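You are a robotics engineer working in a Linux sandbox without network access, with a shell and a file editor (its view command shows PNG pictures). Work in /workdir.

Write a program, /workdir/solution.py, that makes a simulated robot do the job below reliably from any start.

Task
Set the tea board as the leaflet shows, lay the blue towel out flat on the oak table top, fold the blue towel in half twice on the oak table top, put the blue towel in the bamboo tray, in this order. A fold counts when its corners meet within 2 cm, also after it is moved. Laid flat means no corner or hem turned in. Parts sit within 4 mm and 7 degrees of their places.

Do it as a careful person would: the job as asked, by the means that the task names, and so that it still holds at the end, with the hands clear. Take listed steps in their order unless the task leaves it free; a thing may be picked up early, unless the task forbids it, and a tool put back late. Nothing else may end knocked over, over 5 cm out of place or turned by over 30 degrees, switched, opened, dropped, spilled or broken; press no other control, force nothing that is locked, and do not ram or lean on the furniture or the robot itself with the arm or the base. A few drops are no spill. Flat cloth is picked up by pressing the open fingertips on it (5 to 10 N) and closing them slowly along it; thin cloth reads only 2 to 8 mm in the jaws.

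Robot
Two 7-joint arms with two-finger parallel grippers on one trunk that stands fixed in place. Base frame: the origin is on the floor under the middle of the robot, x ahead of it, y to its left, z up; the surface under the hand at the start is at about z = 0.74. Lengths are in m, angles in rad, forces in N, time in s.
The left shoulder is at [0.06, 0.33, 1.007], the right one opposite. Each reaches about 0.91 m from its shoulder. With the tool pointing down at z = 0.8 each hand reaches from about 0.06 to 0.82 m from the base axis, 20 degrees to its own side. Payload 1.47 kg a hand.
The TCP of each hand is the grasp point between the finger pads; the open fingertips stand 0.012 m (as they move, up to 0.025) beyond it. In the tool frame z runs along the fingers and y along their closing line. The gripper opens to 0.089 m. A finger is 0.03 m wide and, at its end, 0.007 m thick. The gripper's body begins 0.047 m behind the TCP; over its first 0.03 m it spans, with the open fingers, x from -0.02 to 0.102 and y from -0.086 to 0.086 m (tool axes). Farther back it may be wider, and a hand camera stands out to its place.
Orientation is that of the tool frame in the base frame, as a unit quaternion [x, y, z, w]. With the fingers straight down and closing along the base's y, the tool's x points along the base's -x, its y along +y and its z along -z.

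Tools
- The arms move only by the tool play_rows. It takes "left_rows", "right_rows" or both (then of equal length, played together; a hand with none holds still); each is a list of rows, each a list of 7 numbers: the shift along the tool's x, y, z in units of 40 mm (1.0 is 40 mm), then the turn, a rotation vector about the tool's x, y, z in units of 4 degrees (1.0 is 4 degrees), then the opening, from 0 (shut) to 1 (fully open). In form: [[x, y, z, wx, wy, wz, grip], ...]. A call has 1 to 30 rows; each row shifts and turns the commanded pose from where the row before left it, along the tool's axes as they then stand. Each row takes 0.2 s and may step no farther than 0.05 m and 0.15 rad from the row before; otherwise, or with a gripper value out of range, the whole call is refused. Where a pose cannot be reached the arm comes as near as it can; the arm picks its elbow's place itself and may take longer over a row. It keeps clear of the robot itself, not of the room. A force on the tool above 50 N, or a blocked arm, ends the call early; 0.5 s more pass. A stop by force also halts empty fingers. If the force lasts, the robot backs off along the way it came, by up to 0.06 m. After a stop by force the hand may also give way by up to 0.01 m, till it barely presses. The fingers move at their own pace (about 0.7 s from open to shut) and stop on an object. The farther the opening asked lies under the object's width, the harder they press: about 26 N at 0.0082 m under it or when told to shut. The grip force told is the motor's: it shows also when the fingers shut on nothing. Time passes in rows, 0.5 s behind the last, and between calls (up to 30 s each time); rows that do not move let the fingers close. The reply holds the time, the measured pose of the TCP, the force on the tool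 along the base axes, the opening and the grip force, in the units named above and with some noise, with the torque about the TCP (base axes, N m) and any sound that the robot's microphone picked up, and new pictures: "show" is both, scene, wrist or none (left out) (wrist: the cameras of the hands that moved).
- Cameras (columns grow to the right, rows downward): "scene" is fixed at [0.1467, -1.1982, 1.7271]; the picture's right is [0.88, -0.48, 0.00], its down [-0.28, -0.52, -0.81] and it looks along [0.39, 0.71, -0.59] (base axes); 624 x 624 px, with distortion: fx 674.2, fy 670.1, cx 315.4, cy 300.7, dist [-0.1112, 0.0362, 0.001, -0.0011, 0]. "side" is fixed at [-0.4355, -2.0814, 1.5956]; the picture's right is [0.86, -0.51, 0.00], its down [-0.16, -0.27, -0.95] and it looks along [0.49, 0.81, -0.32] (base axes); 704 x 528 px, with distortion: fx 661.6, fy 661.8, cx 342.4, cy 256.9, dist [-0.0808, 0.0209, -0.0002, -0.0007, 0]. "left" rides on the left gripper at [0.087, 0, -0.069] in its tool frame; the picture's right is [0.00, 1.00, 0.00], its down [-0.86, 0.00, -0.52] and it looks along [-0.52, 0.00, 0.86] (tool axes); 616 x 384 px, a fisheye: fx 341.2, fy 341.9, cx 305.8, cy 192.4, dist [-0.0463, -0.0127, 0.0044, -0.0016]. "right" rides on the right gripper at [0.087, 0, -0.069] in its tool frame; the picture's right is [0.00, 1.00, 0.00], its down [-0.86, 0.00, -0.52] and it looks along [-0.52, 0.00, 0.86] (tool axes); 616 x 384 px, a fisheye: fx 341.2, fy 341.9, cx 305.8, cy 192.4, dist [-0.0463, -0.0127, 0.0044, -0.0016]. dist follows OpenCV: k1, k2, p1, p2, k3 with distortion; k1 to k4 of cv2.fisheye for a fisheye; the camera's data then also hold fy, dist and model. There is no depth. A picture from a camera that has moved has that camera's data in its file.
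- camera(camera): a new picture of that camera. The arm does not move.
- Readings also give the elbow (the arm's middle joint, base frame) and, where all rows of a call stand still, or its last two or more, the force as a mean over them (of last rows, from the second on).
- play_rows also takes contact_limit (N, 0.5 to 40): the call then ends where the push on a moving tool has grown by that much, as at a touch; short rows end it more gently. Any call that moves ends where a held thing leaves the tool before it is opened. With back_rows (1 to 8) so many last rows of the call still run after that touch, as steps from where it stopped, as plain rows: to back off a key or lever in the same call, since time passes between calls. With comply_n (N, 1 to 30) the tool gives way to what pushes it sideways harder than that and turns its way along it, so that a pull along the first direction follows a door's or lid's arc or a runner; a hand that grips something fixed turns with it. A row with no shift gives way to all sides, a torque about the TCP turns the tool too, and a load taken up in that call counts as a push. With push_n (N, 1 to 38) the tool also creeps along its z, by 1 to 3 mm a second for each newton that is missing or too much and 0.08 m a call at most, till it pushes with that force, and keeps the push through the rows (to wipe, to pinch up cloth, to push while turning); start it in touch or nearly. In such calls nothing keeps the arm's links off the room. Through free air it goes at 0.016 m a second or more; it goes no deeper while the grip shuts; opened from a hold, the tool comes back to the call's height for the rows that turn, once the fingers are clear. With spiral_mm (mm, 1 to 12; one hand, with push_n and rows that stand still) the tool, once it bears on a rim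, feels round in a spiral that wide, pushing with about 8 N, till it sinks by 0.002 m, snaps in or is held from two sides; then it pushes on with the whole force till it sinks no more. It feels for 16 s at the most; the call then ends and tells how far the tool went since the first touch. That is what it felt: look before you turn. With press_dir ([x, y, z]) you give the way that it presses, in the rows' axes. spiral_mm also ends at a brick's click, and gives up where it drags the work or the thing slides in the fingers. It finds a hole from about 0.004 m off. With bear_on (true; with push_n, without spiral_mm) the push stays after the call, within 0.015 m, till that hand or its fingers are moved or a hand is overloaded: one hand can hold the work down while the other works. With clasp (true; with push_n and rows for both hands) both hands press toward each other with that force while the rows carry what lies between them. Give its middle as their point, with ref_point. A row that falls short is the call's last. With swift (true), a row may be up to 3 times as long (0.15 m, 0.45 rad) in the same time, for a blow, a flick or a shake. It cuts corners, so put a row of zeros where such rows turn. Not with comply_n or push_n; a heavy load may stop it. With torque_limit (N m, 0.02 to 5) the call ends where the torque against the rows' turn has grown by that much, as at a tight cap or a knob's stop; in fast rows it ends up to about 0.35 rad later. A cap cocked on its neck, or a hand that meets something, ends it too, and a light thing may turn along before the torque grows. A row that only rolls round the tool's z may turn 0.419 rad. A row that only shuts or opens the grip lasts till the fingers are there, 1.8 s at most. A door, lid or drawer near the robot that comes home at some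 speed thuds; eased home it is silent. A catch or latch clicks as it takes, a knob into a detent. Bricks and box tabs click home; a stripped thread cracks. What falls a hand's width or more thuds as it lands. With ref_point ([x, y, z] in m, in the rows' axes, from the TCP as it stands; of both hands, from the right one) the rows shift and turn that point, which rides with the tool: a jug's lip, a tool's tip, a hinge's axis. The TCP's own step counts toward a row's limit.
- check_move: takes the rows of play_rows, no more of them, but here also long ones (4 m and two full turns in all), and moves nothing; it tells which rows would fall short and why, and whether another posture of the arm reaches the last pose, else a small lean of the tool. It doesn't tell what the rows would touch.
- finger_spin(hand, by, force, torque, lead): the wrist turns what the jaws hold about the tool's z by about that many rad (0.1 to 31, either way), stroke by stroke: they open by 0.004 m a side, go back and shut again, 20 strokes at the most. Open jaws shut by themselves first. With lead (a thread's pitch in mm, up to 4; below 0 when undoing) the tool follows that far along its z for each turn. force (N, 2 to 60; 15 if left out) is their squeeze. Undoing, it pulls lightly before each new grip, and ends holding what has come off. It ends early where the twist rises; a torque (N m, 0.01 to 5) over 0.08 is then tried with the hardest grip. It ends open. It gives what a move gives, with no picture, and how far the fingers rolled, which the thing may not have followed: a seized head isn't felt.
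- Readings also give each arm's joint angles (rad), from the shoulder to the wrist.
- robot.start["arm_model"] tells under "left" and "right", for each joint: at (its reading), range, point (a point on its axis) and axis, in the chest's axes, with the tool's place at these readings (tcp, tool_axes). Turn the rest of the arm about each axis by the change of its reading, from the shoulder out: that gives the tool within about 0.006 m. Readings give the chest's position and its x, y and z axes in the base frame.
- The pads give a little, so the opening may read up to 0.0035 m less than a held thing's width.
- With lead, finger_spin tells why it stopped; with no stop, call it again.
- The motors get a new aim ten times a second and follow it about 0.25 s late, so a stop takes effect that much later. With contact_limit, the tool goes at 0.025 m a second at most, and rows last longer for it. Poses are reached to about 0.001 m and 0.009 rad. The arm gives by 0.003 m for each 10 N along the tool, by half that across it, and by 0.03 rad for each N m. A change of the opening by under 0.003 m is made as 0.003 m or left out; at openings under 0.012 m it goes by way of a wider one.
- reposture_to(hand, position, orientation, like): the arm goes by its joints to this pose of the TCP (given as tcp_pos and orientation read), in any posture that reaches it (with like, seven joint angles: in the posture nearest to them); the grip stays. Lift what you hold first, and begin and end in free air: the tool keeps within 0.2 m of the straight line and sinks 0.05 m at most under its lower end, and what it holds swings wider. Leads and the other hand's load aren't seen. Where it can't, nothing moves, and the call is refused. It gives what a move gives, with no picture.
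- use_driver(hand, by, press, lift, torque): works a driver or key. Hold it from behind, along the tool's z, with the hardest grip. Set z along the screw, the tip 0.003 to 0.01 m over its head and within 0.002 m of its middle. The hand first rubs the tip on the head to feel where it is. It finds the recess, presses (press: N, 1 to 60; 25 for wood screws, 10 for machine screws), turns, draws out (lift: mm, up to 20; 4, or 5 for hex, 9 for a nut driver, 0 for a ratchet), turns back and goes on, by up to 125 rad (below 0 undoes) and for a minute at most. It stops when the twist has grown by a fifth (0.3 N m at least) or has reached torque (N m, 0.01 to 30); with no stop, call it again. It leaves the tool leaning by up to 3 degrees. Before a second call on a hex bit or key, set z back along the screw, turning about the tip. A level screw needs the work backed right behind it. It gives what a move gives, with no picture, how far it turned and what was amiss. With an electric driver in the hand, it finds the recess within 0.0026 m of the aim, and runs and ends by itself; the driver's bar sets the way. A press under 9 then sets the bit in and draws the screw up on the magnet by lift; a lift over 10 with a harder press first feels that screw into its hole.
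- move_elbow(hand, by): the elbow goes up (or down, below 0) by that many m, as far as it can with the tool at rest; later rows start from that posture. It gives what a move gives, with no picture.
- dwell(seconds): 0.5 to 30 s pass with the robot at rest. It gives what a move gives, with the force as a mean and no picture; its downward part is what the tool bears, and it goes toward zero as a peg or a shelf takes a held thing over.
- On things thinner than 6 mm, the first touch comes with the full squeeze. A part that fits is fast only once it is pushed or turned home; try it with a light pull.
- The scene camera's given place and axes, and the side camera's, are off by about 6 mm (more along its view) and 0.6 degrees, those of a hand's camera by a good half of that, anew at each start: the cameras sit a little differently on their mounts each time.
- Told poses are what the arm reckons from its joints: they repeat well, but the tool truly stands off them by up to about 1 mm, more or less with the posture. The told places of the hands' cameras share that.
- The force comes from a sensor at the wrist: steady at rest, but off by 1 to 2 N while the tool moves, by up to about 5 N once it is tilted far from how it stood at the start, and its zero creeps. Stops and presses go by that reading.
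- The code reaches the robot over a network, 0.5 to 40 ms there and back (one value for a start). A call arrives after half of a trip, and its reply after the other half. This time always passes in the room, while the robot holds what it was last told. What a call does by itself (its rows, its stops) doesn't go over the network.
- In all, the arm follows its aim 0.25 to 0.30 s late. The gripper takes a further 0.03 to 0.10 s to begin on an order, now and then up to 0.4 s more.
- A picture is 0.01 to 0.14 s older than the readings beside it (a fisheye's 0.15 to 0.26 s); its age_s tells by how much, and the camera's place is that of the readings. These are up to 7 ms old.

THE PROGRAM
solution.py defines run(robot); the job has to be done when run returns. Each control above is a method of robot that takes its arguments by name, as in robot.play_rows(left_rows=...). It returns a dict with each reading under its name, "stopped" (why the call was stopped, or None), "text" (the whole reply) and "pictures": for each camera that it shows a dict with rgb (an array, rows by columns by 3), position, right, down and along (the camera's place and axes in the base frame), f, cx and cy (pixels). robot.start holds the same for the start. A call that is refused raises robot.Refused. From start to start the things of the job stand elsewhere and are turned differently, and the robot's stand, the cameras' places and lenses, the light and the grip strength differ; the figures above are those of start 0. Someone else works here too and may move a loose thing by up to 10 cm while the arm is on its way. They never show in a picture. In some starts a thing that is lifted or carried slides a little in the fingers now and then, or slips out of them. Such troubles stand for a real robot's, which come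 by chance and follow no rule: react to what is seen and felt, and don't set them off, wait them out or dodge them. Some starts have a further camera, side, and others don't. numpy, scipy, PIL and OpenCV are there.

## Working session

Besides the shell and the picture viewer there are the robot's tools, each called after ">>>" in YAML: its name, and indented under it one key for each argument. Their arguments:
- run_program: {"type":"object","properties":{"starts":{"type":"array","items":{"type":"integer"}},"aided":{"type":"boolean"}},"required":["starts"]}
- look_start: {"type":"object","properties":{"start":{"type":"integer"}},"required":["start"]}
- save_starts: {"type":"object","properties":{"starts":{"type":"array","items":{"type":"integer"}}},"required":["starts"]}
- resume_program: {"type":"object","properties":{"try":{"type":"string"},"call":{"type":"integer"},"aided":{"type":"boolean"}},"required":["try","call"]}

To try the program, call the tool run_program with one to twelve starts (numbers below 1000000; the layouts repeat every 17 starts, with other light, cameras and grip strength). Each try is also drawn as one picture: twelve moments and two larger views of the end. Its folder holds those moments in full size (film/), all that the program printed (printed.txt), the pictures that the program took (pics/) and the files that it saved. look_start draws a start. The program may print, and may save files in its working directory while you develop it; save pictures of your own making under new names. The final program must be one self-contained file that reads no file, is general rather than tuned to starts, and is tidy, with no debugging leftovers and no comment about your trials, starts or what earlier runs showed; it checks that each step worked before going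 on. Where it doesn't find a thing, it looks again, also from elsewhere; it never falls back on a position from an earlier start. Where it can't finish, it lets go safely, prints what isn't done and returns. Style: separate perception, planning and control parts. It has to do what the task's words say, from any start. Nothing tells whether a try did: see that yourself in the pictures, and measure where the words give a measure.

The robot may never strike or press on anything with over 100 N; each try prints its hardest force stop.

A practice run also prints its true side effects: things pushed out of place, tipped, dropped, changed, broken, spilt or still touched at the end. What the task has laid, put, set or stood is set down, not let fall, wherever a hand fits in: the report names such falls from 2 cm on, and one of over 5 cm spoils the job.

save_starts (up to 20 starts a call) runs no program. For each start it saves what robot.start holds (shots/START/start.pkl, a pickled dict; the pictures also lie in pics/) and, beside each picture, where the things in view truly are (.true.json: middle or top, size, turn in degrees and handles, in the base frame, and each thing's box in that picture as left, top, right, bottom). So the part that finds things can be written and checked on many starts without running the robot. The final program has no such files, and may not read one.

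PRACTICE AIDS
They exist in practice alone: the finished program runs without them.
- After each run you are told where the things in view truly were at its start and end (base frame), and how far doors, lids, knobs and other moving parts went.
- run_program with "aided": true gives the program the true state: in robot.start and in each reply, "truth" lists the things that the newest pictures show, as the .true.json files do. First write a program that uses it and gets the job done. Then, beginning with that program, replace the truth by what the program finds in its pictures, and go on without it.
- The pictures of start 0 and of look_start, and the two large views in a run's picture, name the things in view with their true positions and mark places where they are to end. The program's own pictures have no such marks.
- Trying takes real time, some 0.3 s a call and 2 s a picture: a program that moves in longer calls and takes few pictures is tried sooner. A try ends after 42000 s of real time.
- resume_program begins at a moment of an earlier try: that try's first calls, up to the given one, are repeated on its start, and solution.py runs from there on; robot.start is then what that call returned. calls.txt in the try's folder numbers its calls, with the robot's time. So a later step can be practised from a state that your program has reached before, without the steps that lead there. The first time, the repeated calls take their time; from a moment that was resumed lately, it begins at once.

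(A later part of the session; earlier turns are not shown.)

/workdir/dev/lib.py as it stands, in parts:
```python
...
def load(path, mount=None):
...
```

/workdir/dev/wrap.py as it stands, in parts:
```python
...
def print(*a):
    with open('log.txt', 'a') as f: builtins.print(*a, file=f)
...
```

```bash
cd /workdir; for s in 1327 1422 1475; do echo == $s; tail -n 22 runs/032_start$s/log.txt | cut -c1-260; done
```

```text
== 1327
   SNAP 2pinched pics/395_left.png 0.0028 open 0.46 top 0.781  d01 34 d12 266 d23 8 d30 263 d02 261 d13 269 [[0.412, 0.16, 0.746], [0.446, 0.164, 0.744], [0.425, -0.101, 0.747], [0.417, -0.103, 0.747]]
  TAKE True turn -0.01 merit 0.011 {'left': ([0.479, 0.033], 91, 3.15)}
    hang True lay [0.43  0.075] way 89 merit 0.000 slide 0.160 open 0.09 top 0.913  d01 44 d12 23 d23 28 d30 23 d02 31 d13 49 [[0.347, -0.167, 0.768], [0.385, -0.151, 0.753], [0.375, -0.171, 0.756], [0.357, -0.187, 0.771]]
   SNAP 2hung pics/397_left.png 0.0028 open 0.09 top 0.914  d01 43 d12 24 d23 28 d30 24 d02 29 d13 50 [[0.348, -0.169, 0.768], [0.385, -0.152, 0.753], [0.375, -0.173, 0.757], [0.358, -0.19, 0.772]]
    lay_down True open 0.27 top 0.777  d01 60 d12 16 d23 11 d30 37 d02 48 d13 26 [[0.347, 0.021, 0.741], [0.401, -0.006, 0.741], [0.386, -0.006, 0.745], [0.376, -0.001, 0.744]]
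   SNAP 2laid pics/399_left.png 0.0028 open 0.27 top 0.777  d01 60 d12 16 d23 11 d30 37 d02 48 d13 26 [[0.347, 0.021, 0.741], [0.401, -0.006, 0.741], [0.386, -0.006, 0.745], [0.376, -0.001, 0.744]]
    draw True open 0.26 top 0.793  d01 58 d12 18 d23 13 d30 28 d02 41 d13 30 [[0.355, 0.104, 0.741], [0.409, 0.083, 0.741], [0.391, 0.085, 0.744], [0.38, 0.092, 0.743]]
LOOK call 358 t 685 real 4613 area 0.30 whole 1 open 0 flat 0 sides [158 177 153 163] gaps [ 7 29  4  4] rag 21 | open 0.26 top 0.792  d01 58 d12 17 d23 14 d30 28 d02 42 d13 31 [[0.355, 0.104, 0.741], [0.409, 0.083, 0.741], [0.392, 0.084, 0.744], [0.38, 0.092,
FOLD2 False 57.9 call 358 misfit 29.0 open 0.26 top 0.792  d01 58 d12 17 d23 14 d30 28 d02 42 d13 31 [[0.355, 0.104, 0.741], [0.409, 0.083, 0.741], [0.392, 0.084, 0.744], [0.38, 0.092, 0.744]]
   SNAP 2corner pics/407_left.png 0.0888 open 0.26 top 0.792  d01 58 d12 17 d23 14 d30 28 d02 42 d13 31 [[0.355, 0.104, 0.741], [0.409, 0.083, 0.741], [0.392, 0.084, 0.744], [0.38, 0.092, 0.744]]
   SNAP 2near pics/424_right.png
LAY 8 v
    moved left 7.0 8
    still_there True 
    pinch True {'left': 0.0104} call 382
  TAKE True turn 1.65 merit 0.021 {'left': ([0.386, 0.208], -94, -0.07)}
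    hang True lay [ 0.46  -0.005] way 239 merit -0.023 slide 0.075 open 0.10 top 1.159  d01 53 d12 17 d23 30 d30 49 d02 57 d13 40 [[0.602, 0.184, 1.034], [0.615, 0.233, 1.019], [0.631, 0.232, 1.026], [0.633, 0.218, 1.052]]
    lay_down True open 0.19 top 0.794  d01 66 d12 27 d23 23 d30 28 d02 51 d13 41 [[0.446, -0.16, 0.741], [0.464, -0.097, 0.741], [0.478, -0.12, 0.743], [0.464, -0.138, 0.741]]
    released open 0.21 top 0.809  d01 61 d12 27 d23 26 d30 16 d02 40 d13 46 [[0.438, -0.169, 0.741], [0.454, -0.11, 0.741], [0.46, -0.136, 0.743], [0.442, -0.154, 0.741]]

FAILED Unfinished('time')
real 5046.346236228943
== 1422
LAY 8 v
    moved left 13.0 18
    still_there True 
    pinch True {'left': 0.0043} call 300
  TAKE True turn 0.58 merit 0.030 {'left': ([0.343, -0.082], -58, 3.69)}
    hang True lay [0.33  0.225] way 105 merit -0.015 slide 0.075 open 0.11 top 1.149  d01 75 d12 11 d23 78 d30 58 d02 68 d13 89 [[0.383, -0.018, 0.989], [0.353, -0.022, 1.058], [0.363, -0.025, 1.054], [0.422, -0.055, 1.012]]
    lay_down True open 0.22 top 0.789  d01 57 d12 40 d23 66 d30 50 d02 42 d13 99 [[0.301, 0.293, 0.744], [0.257, 0.329, 0.741], [0.297, 0.335, 0.742], [0.351, 0.297, 0.741]]
    released open 0.24 top 0.777  d01 56 d12 46 d23 59 d30 59 d02 34 d13 103 [[0.302, 0.296, 0.742], [0.258, 0.331, 0.741], [0.304, 0.33, 0.742], [0.359, 0.31, 0.741]]
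LOOK call 310 t 576 real 3929 area 0.25 whole 1 open 0 flat 0 sides [159 138 155 156] gaps [ 5 16  5  6] rag 9 | open 0.24 top 0.776  d01 56 d12 46 d23 59 d30 59 d02 34 d13 103 [[0.302, 0.296, 0.742], [0.258, 0.331, 0.741], [0.304, 0.33, 0.742], [0.359, 0.31, 
LAY 9 v
    moved right 4.0 8
    still_there True 
    pinch True {'right': 0.0079, 'left': 0.0053} call 316
  TAKE True turn -0.37 merit 0.000 {'right': ([0.301, 0.224], 56, -0.59), 'left': ([0.265, 0.403], -33, 4.13)}
    hang True lay [0.41  0.115] way 170 merit -0.028 slide 0.075 open 0.17 top 1.087  d01 145 d12 197 d23 143 d30 73 d02 178 d13 190 [[0.66, 0.002, 0.951], [0.619, 0.052, 0.821], [0.679, 0.179, 0.959], [0.653, 0.047, 1.008]]
    lay_down True open 0.43 top 0.775  d01 169 d12 174 d23 137 d30 121 d02 250 d13 141 [[0.322, -0.005, 0.741], [0.461, 0.091, 0.75], [0.372, 0.24, 0.741], [0.322, 0.114, 0.763]]
    released open 0.47 top 0.770  d01 166 d12 173 d23 139 d30 121 d02 249 d13 142 [[0.326, -0.003, 0.741], [0.46, 0.095, 0.75], [0.37, 0.242, 0.741], [0.32, 0.115, 0.765]]
    tipped open 0.44 top 0.775  d01 171 d12 175 d23 136 d30 121 d02 251 d13 137 [[0.321, -0.004, 0.741], [0.46, 0.095, 0.75], [0.367, 0.243, 0.741], [0.325, 0.115, 0.761]]
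    flat open 0.49 top 0.770  d01 177 d12 183 d23 146 d30 128 d02 267 d13 142 [[0.321, -0.014, 0.741], [0.46, 0.096, 0.75], [0.362, 0.25, 0.741], [0.32, 0.112, 0.765]]

FAILED Unfinished('time')
real 4416.522011995316
== 1475
    still_there True 
    pinch True {'right': 0.008, 'left': 0.0027} call 279
  TAKE True turn 0.07 merit 0.028 {'right': ([0.42, -0.061], 13, -4.49), 'left': ([0.417, 0.156], -23, 4.3)}
    hang True lay [ 0.53  -0.065] way 185 merit -0.484 slide 0.075 open 0.15 top 1.090  d01 139 d12 243 d23 255 d30 205 d02 342 d13 235 [[0.772, -0.23, 0.917], [0.788, -0.165, 1.039], [0.765, 0.075, 1.071], [0.74, -0.041, 0.845]]
    lay_down True open 0.67 top 0.781  d01 148 d12 257 d23 198 d30 218 d02 373 d13 181 [[0.558, -0.278, 0.753], [0.433, -0.2, 0.741], [0.384, 0.052, 0.759], [0.547, -0.06, 0.744]]
    released open 0.72 top 0.780  d01 149 d12 259 d23 220 d30 221 d02 385 d13 183 [[0.557, -0.28, 0.749], [0.431, -0.2, 0.741], [0.354, 0.047, 0.741], [0.547, -0.059, 0.745]]
    tipped open 0.69 top 0.779  d01 147 d12 259 d23 223 d30 222 d02 386 d13 182 [[0.557, -0.281, 0.749], [0.434, -0.201, 0.741], [0.349, 0.044, 0.741], [0.547, -0.059, 0.745]]
    flat open 0.75 top 0.762  d01 154 d12 257 d23 229 d30 239 d02 395 d13 190 [[0.541, -0.298, 0.742], [0.417, -0.206, 0.741], [0.331, 0.036, 0.724], [0.538, -0.059, 0.743]]
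LOOK call 293 t 565 real 4072 area 0.76 whole 1 open 0 flat 0  | open 0.75 top 0.762  d01 154 d12 257 d23 229 d30 239 d02 395 d13 190 [[0.541, -0.298, 0.742], [0.417, -0.206, 0.741], [0.331, 0.036, 0.724], [0.538, -0.059, 0.743]]
LAY 10 v
    moved right 3.0 18
    still_there True 
    pinch True {'right': 0.0027, 'left': 0.0032} call 299
  TAKE True turn -0.80 merit 0.010 {'right': ([0.522, -0.281], 82, -0.14), 'left': ([0.349, -0.115], 19, 1.91)}
    hang True lay [ 0.53 -0.06] way 180 merit -0.483 slide 0.075 open 0.23 top 1.093  d01 215 d12 138 d23 197 d30 259 d02 349 d13 142 [[0.783, -0.195, 1.074], [0.77, 0.011, 1.015], [0.801, 0.139, 0.975], [0.756, -0.027, 0.879]]
    lay_down True open 0.57 top 0.783  d01 222 d12 180 d23 220 d30 208 d02 388 d13 146 [[0.403, -0.206, 0.755], [0.383, 0.015, 0.744], [0.46, 0.178, 0.741], [0.52, -0.034, 0.749]]
    released open 0.62 top 0.772  d01 207 d12 197 d23 228 d30 219 d02 394 d13 150 [[0.37, -0.193, 0.742], [0.378, 0.014, 0.741], [0.47, 0.188, 0.741], [0.52, -0.034, 0.749]]
    tipped open 0.59 top 0.771  d01 202 d12 199 d23 230 d30 209 d02 390 d13 150 [[0.38, -0.189, 0.745], [0.378, 0.013, 0.741], [0.47, 0.19, 0.741], [0.52, -0.034, 0.749]]
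    flat open 0.66 top 0.762  d01 200 d12 205 d23 244 d30 231 d02 398 d13 167 [[0.34, -0.182, 0.742], [0.358, 0.017, 0.741], [0.449, 0.201, 0.741], [0.517, -0.033, 0.745]]

FAILED Unfinished('time')
real 4552.129909038544
```

```bash
cd /workdir; ls runs/032_start1327 runs/032_start1327/film; python3 - <<'E'
import json,glob
for s in (1327,1422,1475):
    last=None
    for f in sorted(glob.glob(f'/workdir/runs/032_start{s}/pics/*.meta')):
        m=json.load(open(f))
        for t in m['truth'] or []:
            if 'tray' in t['name']:
                c=tuple(round(x,2) for x in t['centre'])+(round(t['yaw']/5)*5,)
                if c!=last: print(s,m['call'],c,m['who'])
                last=c
E
```

```text
runs/032_start1327:
calls.txt
film
film.png
log.txt
pics
printed.txt
solution.py
state
trace.txt

runs/032_start1327/film:
00_0s.png
01_33s.png
02_74s.png
03_98s.png
04_124s.png
05_156s.png
06_229s.png
07_297s.png
08_376s.png
09_467s.png
10_649s.png
11_745s.pngTraceback (most recent call last):
  File "<stdin>", line 8, in <module>
KeyError: 'centre'
```

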